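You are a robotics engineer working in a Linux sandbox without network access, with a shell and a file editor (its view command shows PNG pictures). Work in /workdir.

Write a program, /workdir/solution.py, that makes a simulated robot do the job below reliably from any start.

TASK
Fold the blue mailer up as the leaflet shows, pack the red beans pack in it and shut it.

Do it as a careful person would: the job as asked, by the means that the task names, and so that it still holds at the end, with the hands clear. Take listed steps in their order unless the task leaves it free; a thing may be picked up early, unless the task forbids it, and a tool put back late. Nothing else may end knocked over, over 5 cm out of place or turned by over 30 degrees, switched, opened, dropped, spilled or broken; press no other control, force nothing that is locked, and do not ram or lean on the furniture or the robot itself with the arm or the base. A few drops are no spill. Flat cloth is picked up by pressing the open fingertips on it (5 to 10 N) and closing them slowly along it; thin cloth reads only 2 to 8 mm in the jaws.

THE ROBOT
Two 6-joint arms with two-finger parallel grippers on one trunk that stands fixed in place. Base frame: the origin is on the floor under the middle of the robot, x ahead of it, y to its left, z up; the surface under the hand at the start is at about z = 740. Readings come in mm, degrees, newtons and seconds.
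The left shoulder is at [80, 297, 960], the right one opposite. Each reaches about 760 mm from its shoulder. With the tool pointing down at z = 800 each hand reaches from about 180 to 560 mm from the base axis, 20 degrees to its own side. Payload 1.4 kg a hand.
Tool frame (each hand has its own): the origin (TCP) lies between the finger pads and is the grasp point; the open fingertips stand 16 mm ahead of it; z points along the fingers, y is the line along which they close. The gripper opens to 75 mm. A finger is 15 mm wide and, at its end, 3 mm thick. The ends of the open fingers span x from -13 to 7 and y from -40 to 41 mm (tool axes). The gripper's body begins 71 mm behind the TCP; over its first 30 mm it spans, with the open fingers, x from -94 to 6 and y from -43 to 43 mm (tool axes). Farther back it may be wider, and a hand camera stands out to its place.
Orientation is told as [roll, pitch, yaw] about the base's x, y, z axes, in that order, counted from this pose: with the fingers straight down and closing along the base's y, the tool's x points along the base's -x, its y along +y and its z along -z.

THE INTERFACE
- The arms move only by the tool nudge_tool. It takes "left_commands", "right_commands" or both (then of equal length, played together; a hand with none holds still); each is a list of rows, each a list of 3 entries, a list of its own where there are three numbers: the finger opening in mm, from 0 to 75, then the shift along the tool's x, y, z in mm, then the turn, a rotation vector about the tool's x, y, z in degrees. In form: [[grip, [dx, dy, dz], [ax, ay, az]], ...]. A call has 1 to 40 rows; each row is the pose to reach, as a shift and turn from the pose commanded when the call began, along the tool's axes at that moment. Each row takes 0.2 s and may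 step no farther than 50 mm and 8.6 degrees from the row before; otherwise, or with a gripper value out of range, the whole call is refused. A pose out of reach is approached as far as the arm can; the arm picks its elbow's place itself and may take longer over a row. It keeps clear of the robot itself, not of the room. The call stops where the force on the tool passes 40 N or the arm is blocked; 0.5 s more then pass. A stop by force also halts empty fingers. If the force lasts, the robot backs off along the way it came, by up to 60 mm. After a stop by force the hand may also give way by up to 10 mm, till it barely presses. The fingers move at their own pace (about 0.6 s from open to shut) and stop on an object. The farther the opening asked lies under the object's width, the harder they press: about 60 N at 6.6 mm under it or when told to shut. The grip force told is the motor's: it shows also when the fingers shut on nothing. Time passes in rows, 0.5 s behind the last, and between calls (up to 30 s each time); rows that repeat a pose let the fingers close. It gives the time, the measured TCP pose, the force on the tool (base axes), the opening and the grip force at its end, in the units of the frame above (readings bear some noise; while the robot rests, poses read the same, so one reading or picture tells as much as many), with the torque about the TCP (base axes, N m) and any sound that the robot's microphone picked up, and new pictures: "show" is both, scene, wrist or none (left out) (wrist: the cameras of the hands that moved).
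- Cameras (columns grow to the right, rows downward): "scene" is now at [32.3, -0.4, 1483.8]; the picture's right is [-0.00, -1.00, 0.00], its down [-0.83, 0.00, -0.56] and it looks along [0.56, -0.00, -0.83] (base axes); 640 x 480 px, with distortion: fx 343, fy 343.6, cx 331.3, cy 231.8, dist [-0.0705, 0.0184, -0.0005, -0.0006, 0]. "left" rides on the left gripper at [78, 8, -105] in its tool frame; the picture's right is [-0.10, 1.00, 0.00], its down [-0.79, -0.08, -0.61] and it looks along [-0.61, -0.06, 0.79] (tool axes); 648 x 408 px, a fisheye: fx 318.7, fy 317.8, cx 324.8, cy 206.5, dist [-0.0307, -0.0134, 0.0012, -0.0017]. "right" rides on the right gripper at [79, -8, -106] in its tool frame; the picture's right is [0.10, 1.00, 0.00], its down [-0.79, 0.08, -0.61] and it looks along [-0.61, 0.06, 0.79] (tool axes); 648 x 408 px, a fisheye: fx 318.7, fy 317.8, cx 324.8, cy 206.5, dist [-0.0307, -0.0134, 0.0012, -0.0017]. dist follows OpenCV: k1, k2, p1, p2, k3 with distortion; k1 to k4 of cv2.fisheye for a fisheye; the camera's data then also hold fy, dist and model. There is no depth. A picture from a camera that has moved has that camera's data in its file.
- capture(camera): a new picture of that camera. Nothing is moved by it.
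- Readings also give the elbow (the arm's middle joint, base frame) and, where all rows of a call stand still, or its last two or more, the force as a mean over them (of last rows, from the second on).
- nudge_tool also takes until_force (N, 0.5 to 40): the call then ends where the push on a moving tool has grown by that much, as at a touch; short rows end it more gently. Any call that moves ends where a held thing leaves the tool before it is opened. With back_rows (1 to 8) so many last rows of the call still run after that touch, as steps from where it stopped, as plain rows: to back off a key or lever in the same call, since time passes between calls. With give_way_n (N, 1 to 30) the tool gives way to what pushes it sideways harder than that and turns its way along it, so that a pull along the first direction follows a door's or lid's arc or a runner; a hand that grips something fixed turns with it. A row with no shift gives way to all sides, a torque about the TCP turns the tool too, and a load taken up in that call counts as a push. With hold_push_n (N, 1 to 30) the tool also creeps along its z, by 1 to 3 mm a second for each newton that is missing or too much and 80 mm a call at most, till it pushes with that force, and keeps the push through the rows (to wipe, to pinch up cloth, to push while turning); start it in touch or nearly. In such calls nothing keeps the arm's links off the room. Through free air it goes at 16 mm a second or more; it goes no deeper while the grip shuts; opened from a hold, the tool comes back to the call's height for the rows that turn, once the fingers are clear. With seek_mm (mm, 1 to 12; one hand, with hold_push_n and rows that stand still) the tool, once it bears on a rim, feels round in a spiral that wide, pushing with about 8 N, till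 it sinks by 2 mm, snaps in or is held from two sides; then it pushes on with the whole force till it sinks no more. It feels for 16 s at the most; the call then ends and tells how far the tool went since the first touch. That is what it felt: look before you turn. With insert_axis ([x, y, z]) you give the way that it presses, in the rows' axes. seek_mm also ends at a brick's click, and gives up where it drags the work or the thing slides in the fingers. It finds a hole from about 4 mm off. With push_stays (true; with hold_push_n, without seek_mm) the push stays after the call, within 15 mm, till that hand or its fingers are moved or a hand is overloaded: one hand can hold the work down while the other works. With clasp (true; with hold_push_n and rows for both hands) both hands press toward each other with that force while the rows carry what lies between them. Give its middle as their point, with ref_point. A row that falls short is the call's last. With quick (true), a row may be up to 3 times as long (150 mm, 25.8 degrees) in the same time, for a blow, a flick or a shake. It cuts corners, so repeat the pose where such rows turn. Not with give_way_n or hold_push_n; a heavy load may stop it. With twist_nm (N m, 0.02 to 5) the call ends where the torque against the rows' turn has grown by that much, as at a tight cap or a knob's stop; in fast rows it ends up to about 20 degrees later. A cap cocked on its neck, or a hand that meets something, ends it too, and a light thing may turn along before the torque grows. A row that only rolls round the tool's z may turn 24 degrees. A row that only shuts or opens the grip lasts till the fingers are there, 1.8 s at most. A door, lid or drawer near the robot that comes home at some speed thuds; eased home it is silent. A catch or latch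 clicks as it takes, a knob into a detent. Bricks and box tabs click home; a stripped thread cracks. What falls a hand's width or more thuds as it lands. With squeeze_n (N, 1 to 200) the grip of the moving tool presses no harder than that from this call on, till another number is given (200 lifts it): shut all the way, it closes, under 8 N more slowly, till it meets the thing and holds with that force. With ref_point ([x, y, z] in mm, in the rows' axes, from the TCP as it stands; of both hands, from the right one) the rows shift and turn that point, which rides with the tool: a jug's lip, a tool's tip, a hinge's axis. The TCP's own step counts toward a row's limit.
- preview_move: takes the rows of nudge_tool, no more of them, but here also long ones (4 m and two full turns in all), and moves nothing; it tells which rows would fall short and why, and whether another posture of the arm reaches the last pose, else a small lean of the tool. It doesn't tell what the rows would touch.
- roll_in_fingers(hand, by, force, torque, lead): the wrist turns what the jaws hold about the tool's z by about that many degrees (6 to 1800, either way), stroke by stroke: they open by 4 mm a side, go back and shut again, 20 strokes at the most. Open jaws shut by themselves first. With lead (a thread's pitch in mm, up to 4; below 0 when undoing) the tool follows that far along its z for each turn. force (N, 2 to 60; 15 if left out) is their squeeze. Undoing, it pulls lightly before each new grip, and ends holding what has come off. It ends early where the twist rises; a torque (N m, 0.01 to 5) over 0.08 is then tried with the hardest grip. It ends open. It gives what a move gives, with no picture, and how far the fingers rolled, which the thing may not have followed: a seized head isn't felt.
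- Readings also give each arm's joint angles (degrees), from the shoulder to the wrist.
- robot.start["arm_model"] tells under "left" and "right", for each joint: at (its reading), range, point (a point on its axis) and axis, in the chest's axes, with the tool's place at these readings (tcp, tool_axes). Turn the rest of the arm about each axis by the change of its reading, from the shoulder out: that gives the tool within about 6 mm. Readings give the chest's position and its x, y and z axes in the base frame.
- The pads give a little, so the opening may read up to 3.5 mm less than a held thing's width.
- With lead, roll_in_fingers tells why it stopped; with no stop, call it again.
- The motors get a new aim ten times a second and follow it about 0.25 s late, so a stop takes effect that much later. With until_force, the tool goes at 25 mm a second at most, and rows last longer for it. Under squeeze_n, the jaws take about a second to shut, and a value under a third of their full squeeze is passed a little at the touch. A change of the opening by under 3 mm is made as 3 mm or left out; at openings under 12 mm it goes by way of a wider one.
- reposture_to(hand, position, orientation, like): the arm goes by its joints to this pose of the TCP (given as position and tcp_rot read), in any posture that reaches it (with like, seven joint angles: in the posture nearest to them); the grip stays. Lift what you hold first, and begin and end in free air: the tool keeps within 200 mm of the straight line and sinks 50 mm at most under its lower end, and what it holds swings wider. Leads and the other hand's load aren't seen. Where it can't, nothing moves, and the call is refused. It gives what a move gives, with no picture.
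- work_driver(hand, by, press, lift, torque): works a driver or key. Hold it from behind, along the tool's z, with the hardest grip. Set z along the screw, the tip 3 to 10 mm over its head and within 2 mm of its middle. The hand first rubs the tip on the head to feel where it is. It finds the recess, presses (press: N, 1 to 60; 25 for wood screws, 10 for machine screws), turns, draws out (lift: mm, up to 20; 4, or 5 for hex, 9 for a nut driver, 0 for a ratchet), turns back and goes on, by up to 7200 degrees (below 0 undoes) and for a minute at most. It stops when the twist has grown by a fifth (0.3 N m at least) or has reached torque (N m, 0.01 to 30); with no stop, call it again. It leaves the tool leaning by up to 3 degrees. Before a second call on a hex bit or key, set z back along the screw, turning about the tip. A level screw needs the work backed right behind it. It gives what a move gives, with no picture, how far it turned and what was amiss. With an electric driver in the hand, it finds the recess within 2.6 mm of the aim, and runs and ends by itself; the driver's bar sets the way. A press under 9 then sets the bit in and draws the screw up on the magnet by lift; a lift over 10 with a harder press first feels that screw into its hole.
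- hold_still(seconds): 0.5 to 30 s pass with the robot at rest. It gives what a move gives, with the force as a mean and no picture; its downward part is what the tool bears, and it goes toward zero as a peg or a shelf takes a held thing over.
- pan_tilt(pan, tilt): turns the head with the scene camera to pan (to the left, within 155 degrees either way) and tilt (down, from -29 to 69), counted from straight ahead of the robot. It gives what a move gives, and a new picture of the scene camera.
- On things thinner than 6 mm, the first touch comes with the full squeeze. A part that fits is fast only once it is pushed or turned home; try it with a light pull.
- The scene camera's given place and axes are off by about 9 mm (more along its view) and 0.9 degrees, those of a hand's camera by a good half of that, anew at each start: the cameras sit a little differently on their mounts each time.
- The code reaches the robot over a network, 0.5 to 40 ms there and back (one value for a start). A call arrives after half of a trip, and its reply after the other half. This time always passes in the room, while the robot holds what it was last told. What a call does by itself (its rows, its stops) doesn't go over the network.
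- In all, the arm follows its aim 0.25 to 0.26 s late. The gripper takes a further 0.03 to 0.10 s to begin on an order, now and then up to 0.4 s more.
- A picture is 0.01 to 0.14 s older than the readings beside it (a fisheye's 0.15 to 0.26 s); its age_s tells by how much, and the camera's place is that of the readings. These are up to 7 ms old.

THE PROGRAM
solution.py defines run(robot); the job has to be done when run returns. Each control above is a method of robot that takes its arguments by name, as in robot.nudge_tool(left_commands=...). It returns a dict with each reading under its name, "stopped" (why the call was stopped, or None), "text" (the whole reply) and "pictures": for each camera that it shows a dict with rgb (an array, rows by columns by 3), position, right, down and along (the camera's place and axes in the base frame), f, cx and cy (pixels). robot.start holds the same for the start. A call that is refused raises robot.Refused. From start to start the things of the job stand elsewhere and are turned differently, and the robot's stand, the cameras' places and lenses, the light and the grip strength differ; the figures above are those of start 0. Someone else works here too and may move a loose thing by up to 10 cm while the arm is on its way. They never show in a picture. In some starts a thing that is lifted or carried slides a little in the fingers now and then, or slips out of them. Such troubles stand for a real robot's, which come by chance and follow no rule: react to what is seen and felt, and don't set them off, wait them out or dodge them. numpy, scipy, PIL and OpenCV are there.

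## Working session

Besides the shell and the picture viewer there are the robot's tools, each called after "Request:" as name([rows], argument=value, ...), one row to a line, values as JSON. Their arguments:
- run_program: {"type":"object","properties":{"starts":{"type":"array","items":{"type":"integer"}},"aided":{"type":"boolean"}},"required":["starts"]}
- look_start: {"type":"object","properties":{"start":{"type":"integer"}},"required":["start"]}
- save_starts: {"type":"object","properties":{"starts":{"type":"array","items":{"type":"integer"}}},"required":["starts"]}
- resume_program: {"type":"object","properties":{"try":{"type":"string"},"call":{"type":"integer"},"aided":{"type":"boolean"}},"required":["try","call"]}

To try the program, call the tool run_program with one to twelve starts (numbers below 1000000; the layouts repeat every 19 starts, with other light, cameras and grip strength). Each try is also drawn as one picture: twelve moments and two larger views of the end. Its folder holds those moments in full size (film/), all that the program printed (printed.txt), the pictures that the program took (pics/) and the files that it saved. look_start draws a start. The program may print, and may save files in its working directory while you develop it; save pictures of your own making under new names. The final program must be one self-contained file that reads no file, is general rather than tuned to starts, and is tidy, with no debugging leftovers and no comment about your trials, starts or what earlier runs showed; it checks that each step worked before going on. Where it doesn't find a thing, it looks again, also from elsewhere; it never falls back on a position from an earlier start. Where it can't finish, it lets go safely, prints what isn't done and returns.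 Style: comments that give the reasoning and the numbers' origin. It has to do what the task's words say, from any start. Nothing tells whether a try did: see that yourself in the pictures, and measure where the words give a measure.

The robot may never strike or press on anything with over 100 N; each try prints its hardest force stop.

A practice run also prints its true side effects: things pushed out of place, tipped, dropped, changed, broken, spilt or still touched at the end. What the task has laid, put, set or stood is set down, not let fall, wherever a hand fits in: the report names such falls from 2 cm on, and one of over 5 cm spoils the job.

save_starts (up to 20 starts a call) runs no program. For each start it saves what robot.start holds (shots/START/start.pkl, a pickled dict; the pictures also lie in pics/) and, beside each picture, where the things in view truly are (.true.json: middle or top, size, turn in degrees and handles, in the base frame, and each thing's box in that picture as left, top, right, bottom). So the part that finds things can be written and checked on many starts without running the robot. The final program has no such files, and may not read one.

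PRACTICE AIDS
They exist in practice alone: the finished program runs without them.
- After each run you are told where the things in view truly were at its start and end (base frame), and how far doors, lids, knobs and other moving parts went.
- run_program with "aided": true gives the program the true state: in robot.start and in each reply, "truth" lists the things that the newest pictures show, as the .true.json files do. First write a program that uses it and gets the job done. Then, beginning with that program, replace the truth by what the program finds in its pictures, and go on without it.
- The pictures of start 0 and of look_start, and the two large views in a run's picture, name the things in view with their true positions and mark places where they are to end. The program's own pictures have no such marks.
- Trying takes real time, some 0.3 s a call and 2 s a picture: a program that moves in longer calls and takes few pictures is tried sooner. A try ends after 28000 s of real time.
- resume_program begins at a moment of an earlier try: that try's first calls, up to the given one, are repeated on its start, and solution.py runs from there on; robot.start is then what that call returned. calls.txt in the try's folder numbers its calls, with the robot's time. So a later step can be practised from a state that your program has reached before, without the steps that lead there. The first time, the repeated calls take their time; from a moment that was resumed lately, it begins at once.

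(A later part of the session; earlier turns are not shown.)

```bash
cd /workdir/dev && ls -la . src && cat src/p1_geometry.py && cat mk2.py hooks.py new.py
```

```text
.:
total 13856
drwxr-xr-x 3 agent agent    4096 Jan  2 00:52 .
drwxr-xr-x 8 agent agent    4096 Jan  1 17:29 ..
-rw-r--r-- 1 agent agent    1933 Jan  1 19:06 aid.py
-rw-r--r-- 1 agent agent 2706025 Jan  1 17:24 all0.png
-rw-r--r-- 1 agent agent 3036925 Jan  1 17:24 all1.png
-rw-r--r-- 1 agent agent 5556728 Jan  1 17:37 avg.npy
-rw-r--r-- 1 agent agent    1705 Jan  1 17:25 base0.py
-rw-r--r-- 1 agent agent    2729 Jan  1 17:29 bot.py
-rw-r--r-- 1 agent agent    4994 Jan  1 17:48 bot2.py
-rw-r--r-- 1 agent agent    5432 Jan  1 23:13 bot3.py
-rw-r--r-- 1 agent agent    1741 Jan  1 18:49 box.py
-rw-r--r-- 1 agent agent  255125 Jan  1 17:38 cal18.pkl
-rw-r--r-- 1 agent agent    3712 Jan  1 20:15 capfit.py
-rw-r--r-- 1 agent agent    1087 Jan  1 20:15 caps.pkl
-rw-r--r-- 1 agent agent    1460 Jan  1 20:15 caps.py
-rw-r--r-- 1 agent agent    2895 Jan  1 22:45 dry.py
-rw-r--r-- 1 agent agent    1433 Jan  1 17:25 e1.py
-rw-r--r-- 1 agent agent    1515 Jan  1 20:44 e10.py
-rw-r--r-- 1 agent agent    1411 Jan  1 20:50 e11.py
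-rw-r--r-- 1 agent agent      44 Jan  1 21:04 e12.py
-rw-r--r-- 1 agent agent    2110 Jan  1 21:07 e13.py
-rw-r--r-- 1 agent agent    1937 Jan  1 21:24 e14.py
-rw-r--r-- 1 agent agent     851 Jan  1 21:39 e15.py
-rw-r--r-- 1 agent agent    2885 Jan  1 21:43 e16.py
-rw-r--r-- 1 agent agent    2602 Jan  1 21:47 e17.py
-rw-r--r-- 1 agent agent    1983 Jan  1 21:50 e18.py
-rw-r--r-- 1 agent agent    1185 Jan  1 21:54 e19.py
-rw-r--r-- 1 agent agent    1747 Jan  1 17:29 e2.py
-rw-r--r-- 1 agent agent     993 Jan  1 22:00 e20.py
-rw-r--r-- 1 agent agent    1338 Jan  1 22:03 e21.py
-rw-r--r-- 1 agent agent    1296 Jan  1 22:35 e22.py
-rw-r--r-- 1 agent agent    1008 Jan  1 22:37 e23.py
-rw-r--r-- 1 agent agent     216 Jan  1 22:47 e24.py
-rw-r--r-- 1 agent agent     384 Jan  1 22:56 e25.py
-rw-r--r-- 1 agent agent      99 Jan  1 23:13 e26.py
-rw-r--r-- 1 agent agent     701 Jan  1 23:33 e27.py
-rw-r--r-- 1 agent agent     224 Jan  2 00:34 e28.py
-rw-r--r-- 1 agent agent    2770 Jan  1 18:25 e3.py
-rw-r--r-- 1 agent agent     575 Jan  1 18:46 e4.py
-rw-r--r-- 1 agent agent     419 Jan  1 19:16 e5.py
-rw-r--r-- 1 agent agent    1956 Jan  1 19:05 e6.py
-rw-r--r-- 1 agent agent     166 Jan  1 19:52 e7.py
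-rw-r--r-- 1 agent agent     593 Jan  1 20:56 e8.py
-rw-r--r-- 1 agent agent    2780 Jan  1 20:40 e9.py
-rw-r--r-- 1 agent agent  131407 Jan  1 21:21 g.pkl
-rw-r--r-- 1 agent agent    5245 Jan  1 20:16 geo.py
-rw-r--r-- 1 agent agent    1172 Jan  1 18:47 handpic.py
-rw-r--r-- 1 agent agent    3959 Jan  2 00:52 hooks.py
-rw-r--r-- 1 agent agent    4624 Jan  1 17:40 kin.py
-rw-r--r-- 1 agent agent     711 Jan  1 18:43 lay.py
-rw-r--r-- 1 agent agent  775361 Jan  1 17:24 leaf.png
-rw-r--r-- 1 agent agent    1325 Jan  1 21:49 lg.py
-rw-r--r-- 1 agent agent     766 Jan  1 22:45 mk.py
-rwxr-xr-x 1 agent agent      99 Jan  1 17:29 mk.sh
-rw-r--r-- 1 agent agent     617 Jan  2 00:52 mk2.py
-rw-r--r-- 1 agent agent    1011 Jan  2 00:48 new.py
-rw-r--r-- 1 agent agent    5712 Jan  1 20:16 ops.py
-rw-r--r-- 1 agent agent    4018 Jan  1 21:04 ops2.py
-rw-r--r-- 1 agent agent    5256 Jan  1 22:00 ops3.py
-rw-r--r-- 1 agent agent   23392 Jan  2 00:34 ops4.py
-rw-r--r-- 1 agent agent   23392 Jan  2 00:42 ops4_ok.py
-rw-r--r-- 1 agent agent    1172 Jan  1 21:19 opt.py
-rw-r--r-- 1 agent agent     824 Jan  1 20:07 over.py
-rwxr-xr-x 1 agent agent      69 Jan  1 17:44 p.sh
-rw-r--r-- 1 agent agent    1508 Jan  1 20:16 plan.py
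-rw-r--r-- 1 agent agent     801 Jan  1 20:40 poses.py
drwxr-xr-x 2 agent agent    4096 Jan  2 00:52 src
-rw-r--r-- 1 agent agent     800 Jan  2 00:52 t.py
-rw-r--r-- 1 agent agent     977 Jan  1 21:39 touch.py
-rw-r--r-- 1 agent agent    1075 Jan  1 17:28 util.py
-rw-r--r-- 1 agent agent 1371815 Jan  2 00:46 v.png
-rw-r--r-- 1 agent agent    3805 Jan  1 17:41 vis.py

src:
total 56
drwxr-xr-x 2 agent agent  4096 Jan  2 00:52 .
drwxr-xr-x 3 agent agent  4096 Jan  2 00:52 ..
-rw-r--r-- 1 agent agent  7836 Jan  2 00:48 p1_geometry.py
-rw-r--r-- 1 agent agent 13235 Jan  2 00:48 p2_vision.py
-rw-r--r-- 1 agent agent  2475 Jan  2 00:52 p3_pack.py
-rw-r--r-- 1 agent agent  7515 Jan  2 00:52 p4_arms.py
-rw-r--r-- 1 agent agent 11681 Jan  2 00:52 p5_job.py
"""Fold the blue mailer up from its flat blank, put the red pack in it and shut it.

Lengths are in mm, angles in degrees and forces in N. A pose is a 4 x 4 matrix. The mailer's frame has its origin on
the table under the middle of the floor, x toward the lid and z up. A hand's "own" coordinates are those of that frame
with y counted toward the hand's side, so that one description of a move serves either hand.
"""
import re

import cv2
import numpy as np
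from scipy.ndimage import map_coordinates
from scipy.optimize import least_squares
from scipy.spatial.transform import Rotation


class Trouble(Exception):
    """A step didn't go as planned."""


# ------------------------------------------------------------------------------------------------------------ geometry

EYE = np.eye(4)
DOWN = np.diag([-1., 1., -1.])  # the tool's axes with the fingers straight down


def cs(a):
    return np.cos(np.radians(a)), np.sin(np.radians(a))


def rx(a):
    c, s = cs(a)
    return np.array([[1, 0, 0], [0, c, -s], [0, s, c]])


def ry(a):
    c, s = cs(a)
    return np.array([[c, 0, s], [0, 1, 0], [-s, 0, c]])


def rz(a):
    c, s = cs(a)
    return np.array([[c, -s, 0], [s, c, 0], [0, 0, 1]])


def T(R=EYE[:3, :3], p=(0, 0, 0)):
    M = EYE.copy()
    M[:3, :3], M[:3, 3] = R, p
    return M


def inv(M):
    return T(M[:3, :3].T, -M[:3, :3].T @ M[:3, 3])


def app(M, points):
    return np.asarray(points, float) @ M[:3, :3].T + M[:3, 3]


def unit(v):
    return v / (np.linalg.norm(v, axis=-1, keepdims=True) + 1e-9)


def exp6(v):
    """The pose with the shift v[:3] and the rotation vector v[3:]."""
    return T(Rotation.from_rotvec(v[3:], degrees=True).as_matrix(), v[:3])


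def log6(M):
    return np.r_[M[:3, 3], Rotation.from_matrix(M[:3, :3]).as_rotvec(degrees=True)]


def gap(A, B):
    """Distance and angle between two poses."""
    v = log6(inv(A) @ B)
    return np.array([np.linalg.norm(v[:3]), np.linalg.norm(v[3:])])


def between(A, B, share):
    return A @ exp6(share * log6(inv(A) @ B))


def lerp(x, xs, ys):
    return float(np.interp(x, xs, ys))


TABLE = 740.  # height of the table top


def lying(x, y, yaw):
    """The pose of a thing that lies on the table."""
    return T(rz(yaw), (x, y, TABLE))


def place_of(M):
    return np.array([M[0, 3], M[1, 3], np.degrees(np.arctan2(M[1, 0], M[0, 0]))])


# ---------------------------------------------------------------------------------------------------------- kinematics

HANDS = ('left', 'right')
OTHER = {'left': 'right', 'right': 'left'}
SIDE = {'left': 1., 'right': -1.}
# Link lengths and joint ranges, as the robot's arm model gives them.
SHOULDER = np.array([60., 300., 960.])
NECK, UPPER, FORE, CRANK, WRIST, HAND, OFFSET = 20., 264., 245., 60., 73.9, 166.4, 44.
LOWEST = np.array([-148., -88, 2, -88, 2, -118])
HIGHEST = np.array([173., 118, 175, 88, 178, 118])
TIP = np.array([.5, 0, 16.])  # the middle between the fingertips, in the tool's frame


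def links(hand, q):
    """The frames of the six joints and of the tool."""
    s = SIDE[hand]
    steps = [T(rz(-s * q[0]), SHOULDER * (1, s, 1)), T(ry(q[1]), (NECK, 0, 0)), T(ry(q[2]), (0, 0, UPPER)),
             T(ry(q[3]), (-CRANK, 0, FORE)), T(rx(-s * (q[4] - 90)), (0, 0, WRIST)), T(rz(-s * q[5])),
             T(p=(OFFSET, 0, HAND))]
    for i in range(1, 7):
        steps[i] = steps[i - 1] @ steps[i]
    return steps


def fk(hand, q):
    return links(hand, q)[-1]


def ik(hand, tool):
    """The joint angles for a pose of the tool, with the elbow up; NaN where the arm is too short."""
    s = SIDE[hand]
    wrist = app(tool, (-OFFSET, 0, -HAND)) - SHOULDER * (1, s, 1)
    yaw = np.degrees(np.arctan2(wrist[1], wrist[0]))
    wrist, axes = rz(-yaw) @ wrist, rz(-yaw) @ tool[:3, :3]
    swing = s * np.degrees(np.arcsin(np.clip(axes[1, 2], -1, 1)))
    pitch = np.degrees(np.arctan2(axes[0, 2], axes[2, 2])) % 360
    u, v = wrist[0] - NECK - WRIST * cs(pitch)[1], wrist[2] - WRIST * cs(pitch)[0]
    fore = np.hypot(FORE, CRANK)
    cosine = (u * u + v * v - UPPER ** 2 - fore ** 2) / (2 * UPPER * fore)
    if abs(cosine) > 1:
        return np.full(6, np.nan)
    bend = np.arccos(cosine)
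    q2 = np.degrees(np.arctan2(u, v) - np.arctan2(fore * np.sin(bend), UPPER + fore * cosine))
    q3 = np.degrees(bend + np.arctan2(CRANK, FORE))
    roll = (ry(pitch) @ rx(-s * swing)).T @ axes
    return np.array([-s * yaw, q2, q3, pitch - q2 - q3, 90 + swing,
                     -s * np.degrees(np.arctan2(roll[1, 0], roll[0, 0]))])


def room(q):
    """Degrees left to the nearest joint limit."""
    return -99. if np.isnan(q).any() else min((q - LOWEST).min(), (HIGHEST - q).min())


def torques(hand, q, point, force):
    """The joint torques (N m) that make a force at a point of the tool."""
    frames, s = links(hand, q), SIDE[hand]
    p = app(frames[-1], point)
    return np.array([sign * np.cross(M[:3, axis], p - M[:3, 3]) @ force / 1000
                     for M, axis, sign in zip(frames, (2, 1, 1, 1, 0, 2), (-s, 1, 1, 1, -s, -s))])


def tool_pose(reading, hand):
    turn = Rotation.from_euler('xyz', reading[hand + '_tcp_rot'], degrees=True).as_matrix()
    return T(turn @ DOWN, reading[hand + '_position'])


# ---------------------------------------------------------------------------------------------------------- the mailer

CARD = 2.8  # thickness; the creases turn about the card's middle plane
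MID = CARD / 2
# Creases of the blank, measured in pictures from above.
WALL_X, LID_X, TUCK_X = 54.1, 116.9, 221.
EAR_Y, WING_Y, OUTER_Y, TOP_Y, INNER_Y, END_Y = 94.8, 86.8, 98.2, 161.2, 168.1, 228.5


def blank_panels():
    """name: (parent, side of the parent that it hangs on, place of the crease, outline in the flat blank)"""
    def whole(half):
        return half + [(x, -y) for x, y in half[::-1]]

    ear = [(57.5, EAR_Y), (114.2, EAR_Y), (112.9, 119.7), (98.7, 144.4), (61.3, 144.4)]
    panels = {
        'floor': (None, None, None, whole([(-WALL_X, OUTER_Y), (WALL_X, OUTER_Y)])),
        'front': ('floor', '-x', -WALL_X,
                  whole([(-WALL_X, EAR_Y), (-116.7, EAR_Y), (-116.7, 11), (-113, 9.5), (-108, 5)])),
        'back': ('floor', '+x', WALL_X, whole([(WALL_X, EAR_Y), (LID_X, EAR_Y)])),
        'lid': ('back', '+x', LID_X, whole([(LID_X, WING_Y), (TUCK_X, WING_Y)])),
        'tuck': ('lid', '+x', TUCK_X, whole([(TUCK_X, 82), (258, 81.8), (267.5, 78.7), (274.2, 71.7), (277.5, 62)]))}
    for hand, s in SIDE.items():
        for name, parent, y, outline in (
                ('front ear', 'front', EAR_Y, [(-x, y) for x, y in ear]),
                ('back ear', 'back', EAR_Y, ear),
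                ('wing', 'lid', WING_Y, [(119.5, WING_Y), (123.7, 101.8), (130.9, 113.2), (141.7, 124.5),
                                         (163.5, 140.2), (195.5, 140.3), (214.6, WING_Y)]),
                ('outer', 'floor', OUTER_Y, [(-55, OUTER_Y), (-55, TOP_Y), (55, TOP_Y), (55, OUTER_Y)]),
                ('top', hand + ' outer', TOP_Y, [(-52, TOP_Y), (-51, INNER_Y), (51, INNER_Y), (52, TOP_Y)]),
                ('inner', hand + ' top', INNER_Y, [(-51, INNER_Y), (-47.9, END_Y), (47.9, END_Y), (51, INNER_Y)])):
            panels[hand + ' ' + name] = (parent, '+y' if s > 0 else '-y', s * y, [(a, s * b) for a, b in outline])
    return panels


PANELS = blank_panels()


def panel_frames(fold):
    """For each panel the pose that takes it from the flat blank to its place at these crease angles."""
    frames = {}
    for name, (parent, side, where, _) in PANELS.items():
        if parent is None:
            frames[name] = EYE
            continue
        a = fold.get(name, 0.) * (1 if side[0] == '+' else -1)
        R, p = (ry(-a), np.array([where, 0, MID])) if side[1] == 'x' else (rx(a), np.array([0, where, MID]))
        frames[name] = frames[parent] @ T(R, p - R @ p)
    return frames


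import sys, pickle, glob
# mk2.py exp.py [run call]
res = None
if len(sys.argv) > 2:
    L = pickle.load(open(glob.glob('/workdir/runs/%03d_*/log.pkl' % int(sys.argv[2]))[0], 'rb')); d = [x for x in L if x['n'] == int(sys.argv[3])][-1]
    res = pickle.dumps((d['n'], d['state']))
src = ''.join(open(f).read() for f in sorted(glob.glob('/workdir/dev/src/p[0-9]*.py')))
if sys.argv[1] != 'final': src += '_run = globals().get("run")\n' + open('/workdir/dev/hooks.py').read() + open('/workdir/dev/' + sys.argv[1]).read() + '\nRESUME = %r\n' % res
compile(src, 's', 'exec'); open('/workdir/solution.py', 'w').write(src)
# ---- development only
import pickle, time, sys
np.set_printoptions(suppress=True, precision=1, linewidth=200)
LOG, SEEN, TRUTH, T0 = [], {}, {}, time.time()
def things(r): return {t['name'].replace('blue mailer ', ''): t for t in r.get('truth', [])}
SHORT = {'front wall': 'front', 'back wall': 'back', 'lid': 'lid', 'tuck flap': 'tuck'}
for _h in HANDS: SHORT.update({_h + ' front ear': _h + ' front ear', _h + ' back ear': _h + ' back ear', _h + ' lid wing': _h + ' wing', _h + ' outer wall': _h + ' outer', _h + ' wall top': _h + ' top', _h + ' inner wall': _h + ' inner'})
def true_place(r):
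    m = things(r).get('blue mailer'); return None if m is None else np.array([*m['centre'][:2], m['yaw'] + 90.])
def true_fold(r): return {SHORT[k]: v['now'] for k, v in things(r).items() if k in SHORT and 'now' in v}
def changes(r):
    m = things(r).get('blue mailer'); out = ''
    if m and SEEN.get('M') != (m['centre'], m['yaw'], m['tilt']): SEEN['M'] = (m['centre'], m['yaw'], m['tilt']); out = 'M(%d %d %d)%d t%d ' % (*m['centre'], m['yaw'] + 90, m['tilt'])
    m = things(r).get('red beans pack')
    if m and SEEN.get('P') != (m['centre'], m['yaw'], m['tilt']): SEEN['P'] = (m['centre'], m['yaw'], m['tilt']); out += 'P(%d %d %d)%d t%d ' % (*m['centre'], m['yaw'], m['tilt'])
    for k, v in sorted(true_fold(r).items()):
        TRUTH[k] = v
        if abs(v - SEEN.get(k, 0)) > 1.4: SEEN[k] = v; out += '%s=%d ' % (''.join(w[0] for w in k.split()) if ' ' in k else k, round(v))
    return out
OUT = open('trace.txt', 'w')
def say(*a): print(*a, file=OUT, flush=True)
_call = Arms.call
def _logged(self, name, **kw):
    r = _call(self, name, **kw); f = sys._getframe(1); tags = []
    while f and f.f_code.co_name not in ('run', 'work'):
        if f.f_code.co_name not in ('play', 'move', 'wait', 'capture', 'wrapped'): tags.append('%s:%d' % (f.f_code.co_name, f.f_lineno) if not tags else f.f_code.co_name)
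        f = f.f_back
    n = len(LOG) + 1 + FIRST; job = JOB[0]; R = job.frame[:3, :3].T; v = lambda x: '(%s)' % ' '.join('%.0f' % a for a in x)
    hands = ' '.join('%s%s e%s F%s g%.1f' % (h[0], v((inv(job.frame) @ self.tips(h))[:3, 3] * (1, SIDE[h], 1)), v(-R @ self.lag(h) * (1, SIDE[h], 1)), v(R @ r[h + '_ft_force'] * (1, SIDE[h], 1)), r[h + '_opening']) for h in HANDS if h + '_commands' in kw)
    extra = ' '.join(l[:90] for l in r['text'].split('\n') if 'short by' in l or 'heard' in l) + (' STOP ' + r['stopped'][:90] if r['stopped'] else '')
    say(n, '%.0f' % r['clock'], '<'.join(tags[:2]), name[:4] if name != 'nudge_tool' else '', hands, '|', changes(r), extra)
    d = {k: x for k, x in r.items() if k not in ('text', 'arm_model', 'pictures')}
    d.update(n=n, tag='<'.join(tags), moved=[h for h in HANDS if h + '_commands' in kw], pictures={c: {**p, 'rgb': cv2.imencode('.png', p['rgb'])[1]} for c, p in r['pictures'].items()}, state=state(job)); LOG.append(d)
    return r
Arms.call = _logged
def state(job):
    c = job.calibration; cp = lambda d: {k: np.array(x) for k, x in d.items()}
    return pickle.loads(pickle.dumps(dict(job={k: x for k, x in vars(job).items() if k not in ('calibration', 'arms', 'move')}, joints=cp(c.joints), mounts=cp(c.mounts), places=[p.copy() for p in c.places], arm={h: {k: x for k, x in vars(a).items() if k != 'calibration'} for h, a in job.arms.arm.items()})))
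JOB, FIRST = [], 0
_init = Job.__init__
def _made(self, robot):
    global FIRST
    _init(self, robot); JOB[:] = [self]
    if RESUME:
        FIRST, s = pickle.loads(RESUME); vars(self).update(s['job']); c = self.calibration; c.joints.update(s['joints']); c.mounts.update(s['mounts']); c.places = s['places']
        for h in HANDS: vars(self.arms.arm[h]).update(s['arm'][h])
Job.__init__ = _made
def run(robot):
    try: work(robot)
    except Trouble as e: print('TROUBLE', e); say('TROUBLE', e); JOB[0].arms.capture('scene')
    finally: pickle.dump(LOG, open('log.pkl', 'wb')); print('real %.0f' % (time.time() - T0))
import sys, json, pickle, glob, time, os
from PIL import Image
for f in sorted(glob.glob('/workdir/dev/src/p[0-9]*.py')): exec(compile(open(f).read(), f, 'exec'))
np.set_printoptions(suppress=True, precision=1, linewidth=200)
def sheet(ims, cols, out='/workdir/dev/v.png', labels=None):
    h = max(i.shape[0] for i in ims); w = max(i.shape[1] for i in ims); n = (len(ims) + cols - 1) // cols
    W = np.zeros((h * n, w * cols, 3), np.uint8)
    for i, im in enumerate(ims):
        im = np.ascontiguousarray(im).astype(np.uint8).copy()
        if labels is not None: cv2.putText(im, str(labels[i]), (3, 14), 0, .5, (255, 0, 255), 1, cv2.LINE_AA)
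        W[h * (i // cols):h * (i // cols) + im.shape[0], w * (i % cols):w * (i % cols) + im.shape[1]] = im
    Image.fromarray(W).save(out)
def rundir(n): return glob.glob('/workdir/runs/%03d_*' % n)[0]
def load(n): return pickle.load(open(rundir(n) + '/log.pkl', 'rb'))
def things(r): return {t['name'].replace('blue mailer ', ''): t for t in r.get('truth', [])}
```

```bash
cd /workdir/dev && cat src/p2_vision.py src/p3_pack.py && cat t.py
```

```text
# -------------------------------------------------------------------------------------------------------------- vision

def inside(outline, points):
    """Which points lie in a polygon (even-odd rule)."""
    a = np.array(outline, float)
    b = np.roll(a, -1, 0)
    x, y = points[:, :1], points[:, 1:2]
    crossing = a[:, 0] + (y - a[:, 1]) * (b[:, 0] - a[:, 0]) / (b[:, 1] - a[:, 1] + 1e-9)
    return (((a[:, 1] > y) != (b[:, 1] > y)) & (x < crossing)).sum(1) % 2 == 1


def edge_samples(spacing=5.):
    """Points along every panel's border in the flat blank: their panel, place and outward direction."""
    rows = []
    for i, (_, _, _, outline) in enumerate(PANELS.values()):
        corners = np.array(outline, float)
        for a, b in zip(corners, np.roll(corners, -1, 0)):
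            out = unit(b - a)[::-1] * (1, -1)
            out *= -1 if inside(outline, ((a + b) / 2 + .3 * out)[None])[0] else 1
            count = int((np.linalg.norm(b - a) - 2) / spacing + .5)
            rows += [(i, *(a + (b - a) * (k + .5) / count), MID, *out, 0) for k in range(count)]
    rows = np.array(rows)
    return rows[:, 0].astype(int), rows[:, 1:4], rows[:, 4:]


EDGE_PANEL, EDGE_POINT, EDGE_OUT = edge_samples()


def card_hit(frames, origin, directions):
    """How far rays go till they meet a face of the card (inf where they pass it by)."""
    nearest = np.full(len(directions), np.inf)
    for M, (_, _, _, outline) in zip(frames, PANELS.values()):
        o, d = app(inv(M), origin), directions @ M[:3, :3]
        for z in (0, CARD):
            t = (z - o[2]) / (d[:, 2] + 1e-9)
            nearest = np.where((t > 0) & inside(outline, o + t[:, None] * d), np.minimum(nearest, t), nearest)
    return nearest


class Shot:
    """A picture, with its lens, its camera's place as told and the colour images that the searches run on."""

    def __init__(self, camera, picture, reading):
        self.camera = camera
        self.focal, self.centre = np.array([picture['f'], picture['fy']]), np.array([picture['cx'], picture['cy']])
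        self.dist, self.fisheye = np.array(picture['dist'], float), picture['model'] == 'fisheye'
        u, _, v = np.linalg.svd(np.c_[picture['right'], picture['down'], picture['along']])
        self.told = T(u @ v, picture['position'])
        if camera in HANDS:
            tool = tool_pose(reading, camera)
            self.joints, self.mount = ik(camera, tool), inv(tool) @ self.told
        self.rgb = cv2.GaussianBlur(picture['rgb'].astype(np.float32), (0, 0), .7)
        self.red, _, blue = cv2.split(self.rgb)
        self.cool = blue - self.red  # high on the card, low on wood
        self.blueness = self.cool / (blue + self.red + 25)  # the same, whatever the light

    def project(self, points):
        """Pixels of points that are given in the camera's frame."""
        k, xy = self.dist, points[..., :2]
        if self.fisheye:
            r = np.linalg.norm(xy, axis=-1, keepdims=True) + 1e-9
            t = np.arctan2(r, points[..., 2:])
            t2 = np.minimum(t * t, 2.2)
            xy = xy * t / r * (1 + t2 * (k[0] + t2 * (k[1] + t2 * (k[2] + t2 * k[3]))))
        else:
            xy = xy / np.maximum(points[..., 2:], 1.)
            r2 = np.minimum((xy * xy).sum(-1, keepdims=True), 3.)
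            skew = k[[3, 2]]
            xy = xy * (1 + r2 * (k[0] + r2 * (k[1] + r2 * k[4])) + 2 * (xy @ skew)[..., None]) + r2 * skew
        return self.centre + self.focal * xy

    @staticmethod
    def read(image, pixels):
        return map_coordinates(image, [pixels[..., 1], pixels[..., 0]], order=1, cval=0.)

    def from_above(self, image, camera, height, xs, ys):
        """An image resampled on a level grid in the base frame."""
        x, y = np.meshgrid(xs, ys, indexing='ij')
        pixels = self.project(app(inv(camera), np.stack([x, y, 0 * x + height], -1))).astype(np.float32)
        return cv2.remap(image.astype(np.float32), pixels[..., 0], pixels[..., 1], cv2.INTER_LINEAR)

    def find_outline(self, pixels, normals, reach):
        """Search along the normals for steps from the card to something light. Gives the offsets and which hold."""
        steps = np.arange(-reach - 3, reach + 3.1, .5)
        line = pixels[:, None] + steps[:, None] * normals[:, None]
        blueness, cool, red = (self.read(image, line) for image in (self.blueness, self.cool, self.red))
        # The black fingers aren't blue either, but they are as dark in red as the card is.
        fits = (blueness[:, :-12] > .15) & (blueness[:, 12:] < .07) & (red[:, 12:] > np.maximum(red[:, :-12] + 35, 80))
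        drop = (cool[:, 4:-8] - cool[:, 8:-4]) * fits
        return peaks(drop, cool[:, 5:-7] - cool[:, 7:-5], steps[6:-6], 10)


def peaks(strength, sharp, steps, least):
    """For each row the offset of its strongest (and of equal ones the nearest) peak, and whether it is strong."""
    best = np.argmax(strength * (1 - .3 * abs(steps) / steps[-1]), 1)
    near = np.clip(best[:, None] + np.arange(-4, 5), 0, len(steps) - 1)
    weight = np.maximum(np.take_along_axis(sharp, near, 1), 0) ** 2 + 1e-9
    return (weight * steps[near]).sum(1) / weight.sum(1), strength[np.arange(len(best)), best] > least


def outline_points(shot, camera, fold):
    """The edge samples on the mailer's outline as a camera (pose in the mailer's frame) sees it: their panels,
    places in the flat blank, pixels and outward normals in the picture."""
    frames = np.array(list(panel_frames(fold).values()))
    M, eye = frames[EDGE_PANEL], camera[:3, 3]
    out, face = np.einsum('nij,nj->ni', M[:, :3, :3], EDGE_OUT), M[:, :3, 2]
    middle = np.einsum('nij,nj->ni', M[:, :3, :3], EDGE_POINT) + M[:, :3, 3]
    sight, along = unit(eye - middle), np.cross(out, face)
    # The blue ends at the near face's edge; where the dark cut shows too, it ends about in the middle of that.
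    lift = np.sign((sight * face).sum(1)) * np.where((sight * out).sum(1) > 0, 0, MID)
    points = middle + lift[:, None] * face
    away = unit(np.cross(sight, along))
    away *= np.sign((away * out).sum(1))[:, None]
    span = np.linalg.norm(eye - middle, axis=1)[:, None] / shot.focal[0]  # mm for a pixel
    keep = abs((sight * along).sum(1)) < .95
    for beside in (2.5 + span, 2.5 + 3.5 * span):
        keep[keep] = np.isinf(card_hit(frames, eye, unit(points + beside * away - eye)[keep]))
    pixels, ahead, outside = (shot.project(app(inv(camera), points[keep] + d)) for d in (0, along[keep], away[keep]))
    normals = unit(ahead - pixels)[:, ::-1] * (1, -1)
    normals *= np.sign(((outside - pixels) * normals).sum(1))[:, None]
    return EDGE_PANEL[keep], EDGE_POINT[keep] + lift[keep, None] * (0, 0, 1), pixels, normals


def robust_step(misfit, size, scale, prior):
    """One reweighted Gauss-Newton step from zero for misfit(x), whose outliers beyond scale count little."""
    e = misfit(np.zeros(size))
    J = np.stack([(misfit(.01 * d) - e) / .01 for d in np.eye(size)], 1)
    weight = 1 / (1 + (e / scale) ** 2)
    information = J.T @ (J * weight[:, None])
    return -np.linalg.solve(information + prior, J.T @ (weight * e)), information, e


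def aim_camera(shot, camera, span):
    """Turn a camera (pose in the flat blank's frame) by up to span degrees till the outline lies on the picture's."""
    card = cv2.GaussianBlur((shot.blueness > .2).astype(np.float32), (0, 0), 3)
    table = cv2.GaussianBlur(((shot.blueness < .05) & (shot.red > 80)).astype(np.float32), (0, 0), 3)
    turns = np.arange(-span, span + .1)
    grid = np.stack(np.meshgrid(turns, turns), -1).reshape(-1, 2)
    shifts = np.radians(grid[:, None]) * shot.focal
    _, points, _, normals = outline_points(shot, camera, {})
    found = []
    for roll in turns[::2]:
        rolled = camera @ T(rz(roll))
        pixels = shot.project(app(inv(rolled), points[::2])) + shifts
        score = (shot.read(card, pixels - 6 * normals[::2]) * shot.read(table, pixels + 6 * normals[::2])).sum(1)
        u, v = grid[score.argmax()]
        found.append((score.max(), rolled @ exp6(np.array([0, 0, 0, v, -u, 0]))))
    return max(found, key=lambda f: f[0])[1]


def locate_camera(shot, camera, reaches):
    """Fit a camera's pose in the flat blank's frame to the outline. Gives it with its covariance, or None."""
    for reach in reaches:
        _, points, pixels, normals = outline_points(shot, camera, {})
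        offsets, found = shot.find_outline(pixels, normals, reach)
        if found.sum() < 40:
            return None
        points, pixels, normals, offsets = points[found], pixels[found], normals[found], offsets[found]
        for _ in range(4):
            step, information, e = robust_step(
                lambda x: ((shot.project(app(inv(camera @ exp6(x)), points)) - pixels) * normals).sum(1) - offsets,
                6, reach / 4, 1e-3 * np.eye(6))
            camera = camera @ exp6(step)
    if (abs(e) < 1).sum() < max(40, .7 * len(e)):
        return None
    # Neighbouring samples share their errors, so each counts as a whole pixel uncertain.
    return camera, np.linalg.inv(information + 1e-3 * np.eye(6))


def match_shape(evidence, outlines, turns, cell):
    """The place (row, column, turn) where a flat shape covers the most evidence, and the share that it covers."""
    half = int(max(np.hypot(*np.transpose(o)).max() for o in outlines) / cell) + 2
    padded = cv2.copyMakeBorder(evidence, half, half, half, half, cv2.BORDER_CONSTANT, value=0)
    best = (-np.inf, None)
    for turn in turns:
        shape = np.zeros((2 * half + 1, 2 * half + 1), np.float32)
        for outline in outlines:
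            corners = (np.array(outline) @ rz(turn)[:2, :2].T / cell + half)[:, ::-1]
            cv2.fillPoly(shape, [np.round(corners * 8).astype(np.int32)], 1., shift=3)
        _, score, _, (column, row) = cv2.minMaxLoc(cv2.matchTemplate(padded, shape / shape.sum(), cv2.TM_CCORR))
        best = max(best, (score, (row, column, turn)))
    return best[1], best[0]


def find_blank(shot, camera):
    """The flat blank's rough pose from one picture, or None."""
    cell = 5.
    xs, ys = np.arange(50, 850, cell), np.arange(-400, 700, cell)
    # Blue speaks for the blank and light things against it; the black hands may hide it, so they count for nothing.
    evidence = np.where(shot.blueness > .2, 1., np.where(shot.red > 90, -1., 0.))
    (row, column, turn), share = match_shape(shot.from_above(evidence, camera, TABLE + CARD, xs, ys),
                                             [p[3] for p in PANELS.values()], range(-180, 180, 3), cell)
    return lying(xs[row], ys[column], turn) if share > .45 else None


class Calibration:
    """The joints' zero errors and the cameras' mounting errors, fitted to all sightings of the flat blank."""

    # Expected sizes of the errors, from the robot's description.
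    JOINT_ERROR = np.array([1.5, 1.5, 1.5, 2.5, 2.5, 2.5])
    MOUNT_ERROR = {'left': np.repeat([3., .35], 3), 'right': np.repeat([3., .35], 3), 'scene': np.repeat([6., .6], 3)}
    SCATTER = np.repeat([.7, .15], 3)  # what zero errors don't explain of a hand's pose: play and sag

    def __init__(self):
        self.joints = {hand: np.zeros(6) for hand in HANDS}
        self.mounts = {camera: np.zeros(6) for camera in self.MOUNT_ERROR}
        self.places = []  # the blank's x, y and yaw, each time that it lay elsewhere
        self.sightings = []

    def camera(self, shot):
        """Where a picture's camera truly was, in the base frame."""
        name = shot.camera
        mount = fk(name, shot.joints + self.joints[name]) @ shot.mount if name in HANDS else shot.told
        return mount @ exp6(self.mounts[name])

    def blank(self):
        return lying(*self.places[-1])

    def add(self, shot):
        """Take in a picture of the blank at its latest place. Tells whether the outline was found in it."""
        camera = inv(self.blank()) @ self.camera(shot)
        known = sum(s[0].camera == shot.camera for s in self.sightings) >= 3
        if shot.camera in HANDS:
            found = locate_camera(shot, aim_camera(shot, camera, 3 if known else 8), (20, 10, 5, 3, 2))
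        else:
            found = locate_camera(shot, camera, (8, 4, 2, 2))
        if found is None:
            return False
        camera, covariance = found
        covariance = covariance + np.diag(self.SCATTER ** 2) * (shot.camera in HANDS)
        self.sightings.append((shot, len(self.places) - 1, inv(camera), np.linalg.cholesky(np.linalg.inv(covariance)).T))
        self.solve()
        return True

    def solve(self):
        parts = [*self.joints.values(), *self.mounts.values(), *self.places]
        sizes = np.concatenate([self.JOINT_ERROR] * 2 + list(self.MOUNT_ERROR.values()))
        start = np.concatenate(parts)

        def misfit(x):
            for part, values in zip(parts, np.split(x, np.cumsum([len(p) for p in parts]))):
                part[:] = values
            seen = [weights @ log6(back @ inv(lying(*self.places[i])) @ self.camera(shot))
                    for shot, i, back, weights in self.sightings]
            return np.concatenate(seen + [x[:len(sizes)] / sizes, (x - start)[len(sizes):] / 100])

        misfit(least_squares(misfit, start, loss='soft_l1', f_scale=2., max_nfev=12).x)


PACK = np.array([145., 56., 36.])  # length, width, height


def red_outlines(shot):
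    """For each red patch the pixels along its rim that border on something light, and its area."""
    red, green, blue = cv2.split(shot.rgb)
    mask = ((red - green > .28 * (red + green) + 6) & (red > blue + 25)).astype(np.uint8)
    mask = cv2.morphologyEx(mask, cv2.MORPH_CLOSE, np.ones((5, 5), np.uint8))
    dark = cv2.dilate((shot.rgb.max(2) < 60).astype(np.uint8) & (1 - mask), np.ones((7, 7), np.uint8))
    for contour in cv2.findContours(mask, cv2.RETR_EXTERNAL, cv2.CHAIN_APPROX_NONE)[0]:
        hull = cv2.convexHull(contour)  # the white label may break through the red rim
        if cv2.contourArea(hull) > 300:
            rim = np.array([p for p in contour[:, 0] if cv2.pointPolygonTest(hull, p.astype(float), True) < 1.5
                            and not dark[p[1], p[0]]], float)
            if len(rim) > 40:
                yield rim[::len(rim) // 80 + 1], cv2.contourArea(hull)


def find_pack(shot, camera):
    """The pose of the pack on the table (x along it) and its size as it lies, or None."""
    def misfit(place, size, rim):
        corners = np.array([(x, y, z) for x in (-.5, .5) for y in (-.5, .5) for z in (0, 1)]) * size
        pixels = shot.project(app(inv(camera) @ lying(*place), corners))
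        hull = pixels[cv2.convexHull(pixels.astype(np.float32), returnPoints=False)[:, 0]]
        out = unit(np.roll(hull, -1, 0) - hull)[:, ::-1] * (1, -1)
        return ((rim[:, None] - hull) * out).sum(2).max(1) + .7, cv2.contourArea(hull.astype(np.float32))

    found = []
    xs, ys = np.arange(100, 800, 4.), np.arange(-550, 450, 4.)
    grid = np.stack(np.meshgrid(xs, ys, TABLE + 20), -1).reshape(-1, 3)
    seen = shot.project(app(inv(camera), grid))
    for rim, area in red_outlines(shot):
        x, y, _ = grid[np.linalg.norm(seen - (rim.min(0) + rim.max(0)) / 2, axis=1).argmin()]
        for size in (PACK, PACK[[0, 2, 1]]):  # flat, or on its narrow side after a fall
            for yaw in (0, 45, 90, 135):
                fit = least_squares(lambda p: misfit(p, size, rim)[0], (x, y, yaw), loss='soft_l1', max_nfev=25)
                e, expected = misfit(fit.x, size, rim)
                if .7 < area / expected < 1.2:
                    found.append((abs(e).mean() + abs(np.log(area / expected)), lying(*fit.x), size))
    best = min(found, key=lambda f: f[0], default=(np.inf,))
    return best[1:] if best[0] < 2.5 else None


from new import *
for s in range(19):
    r=pickle.load(open('/workdir/shots/%d/start.pkl'%s,'rb')); d=json.load(open('/workdir/shots/%d/pics/000_scene.true.json'%s)); d=d if isinstance(d,list) else d['things']; D={x['name']:x for x in d}; m=D['blue mailer']; q=D['red beans pack']
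    sh=Shot('scene',r['pictures']['scene'],r); c=Calibration(); c.places.append(place_of(find_blank(sh,sh.told))); c.add(sh); e0=c.places[0]-np.array([*m['centre'][:2],m['yaw']+90]); out=[]
    t=time.time()
    for cam in ('scene','right','left'):
        sh=Shot(cam,r['pictures'][cam],r); f=find_pack(sh,c.camera(sh))
        if f: e=place_of(f[0])-(*q['centre'][:2],q['yaw']); e[2]=(e[2]+90)%180-90; out.append((cam[0],e-e0*(cam=='scene'),f[1][1]))
    print(s,*['%s %s %d'%o for o in out],'%.1f'%(time.time()-t))
```

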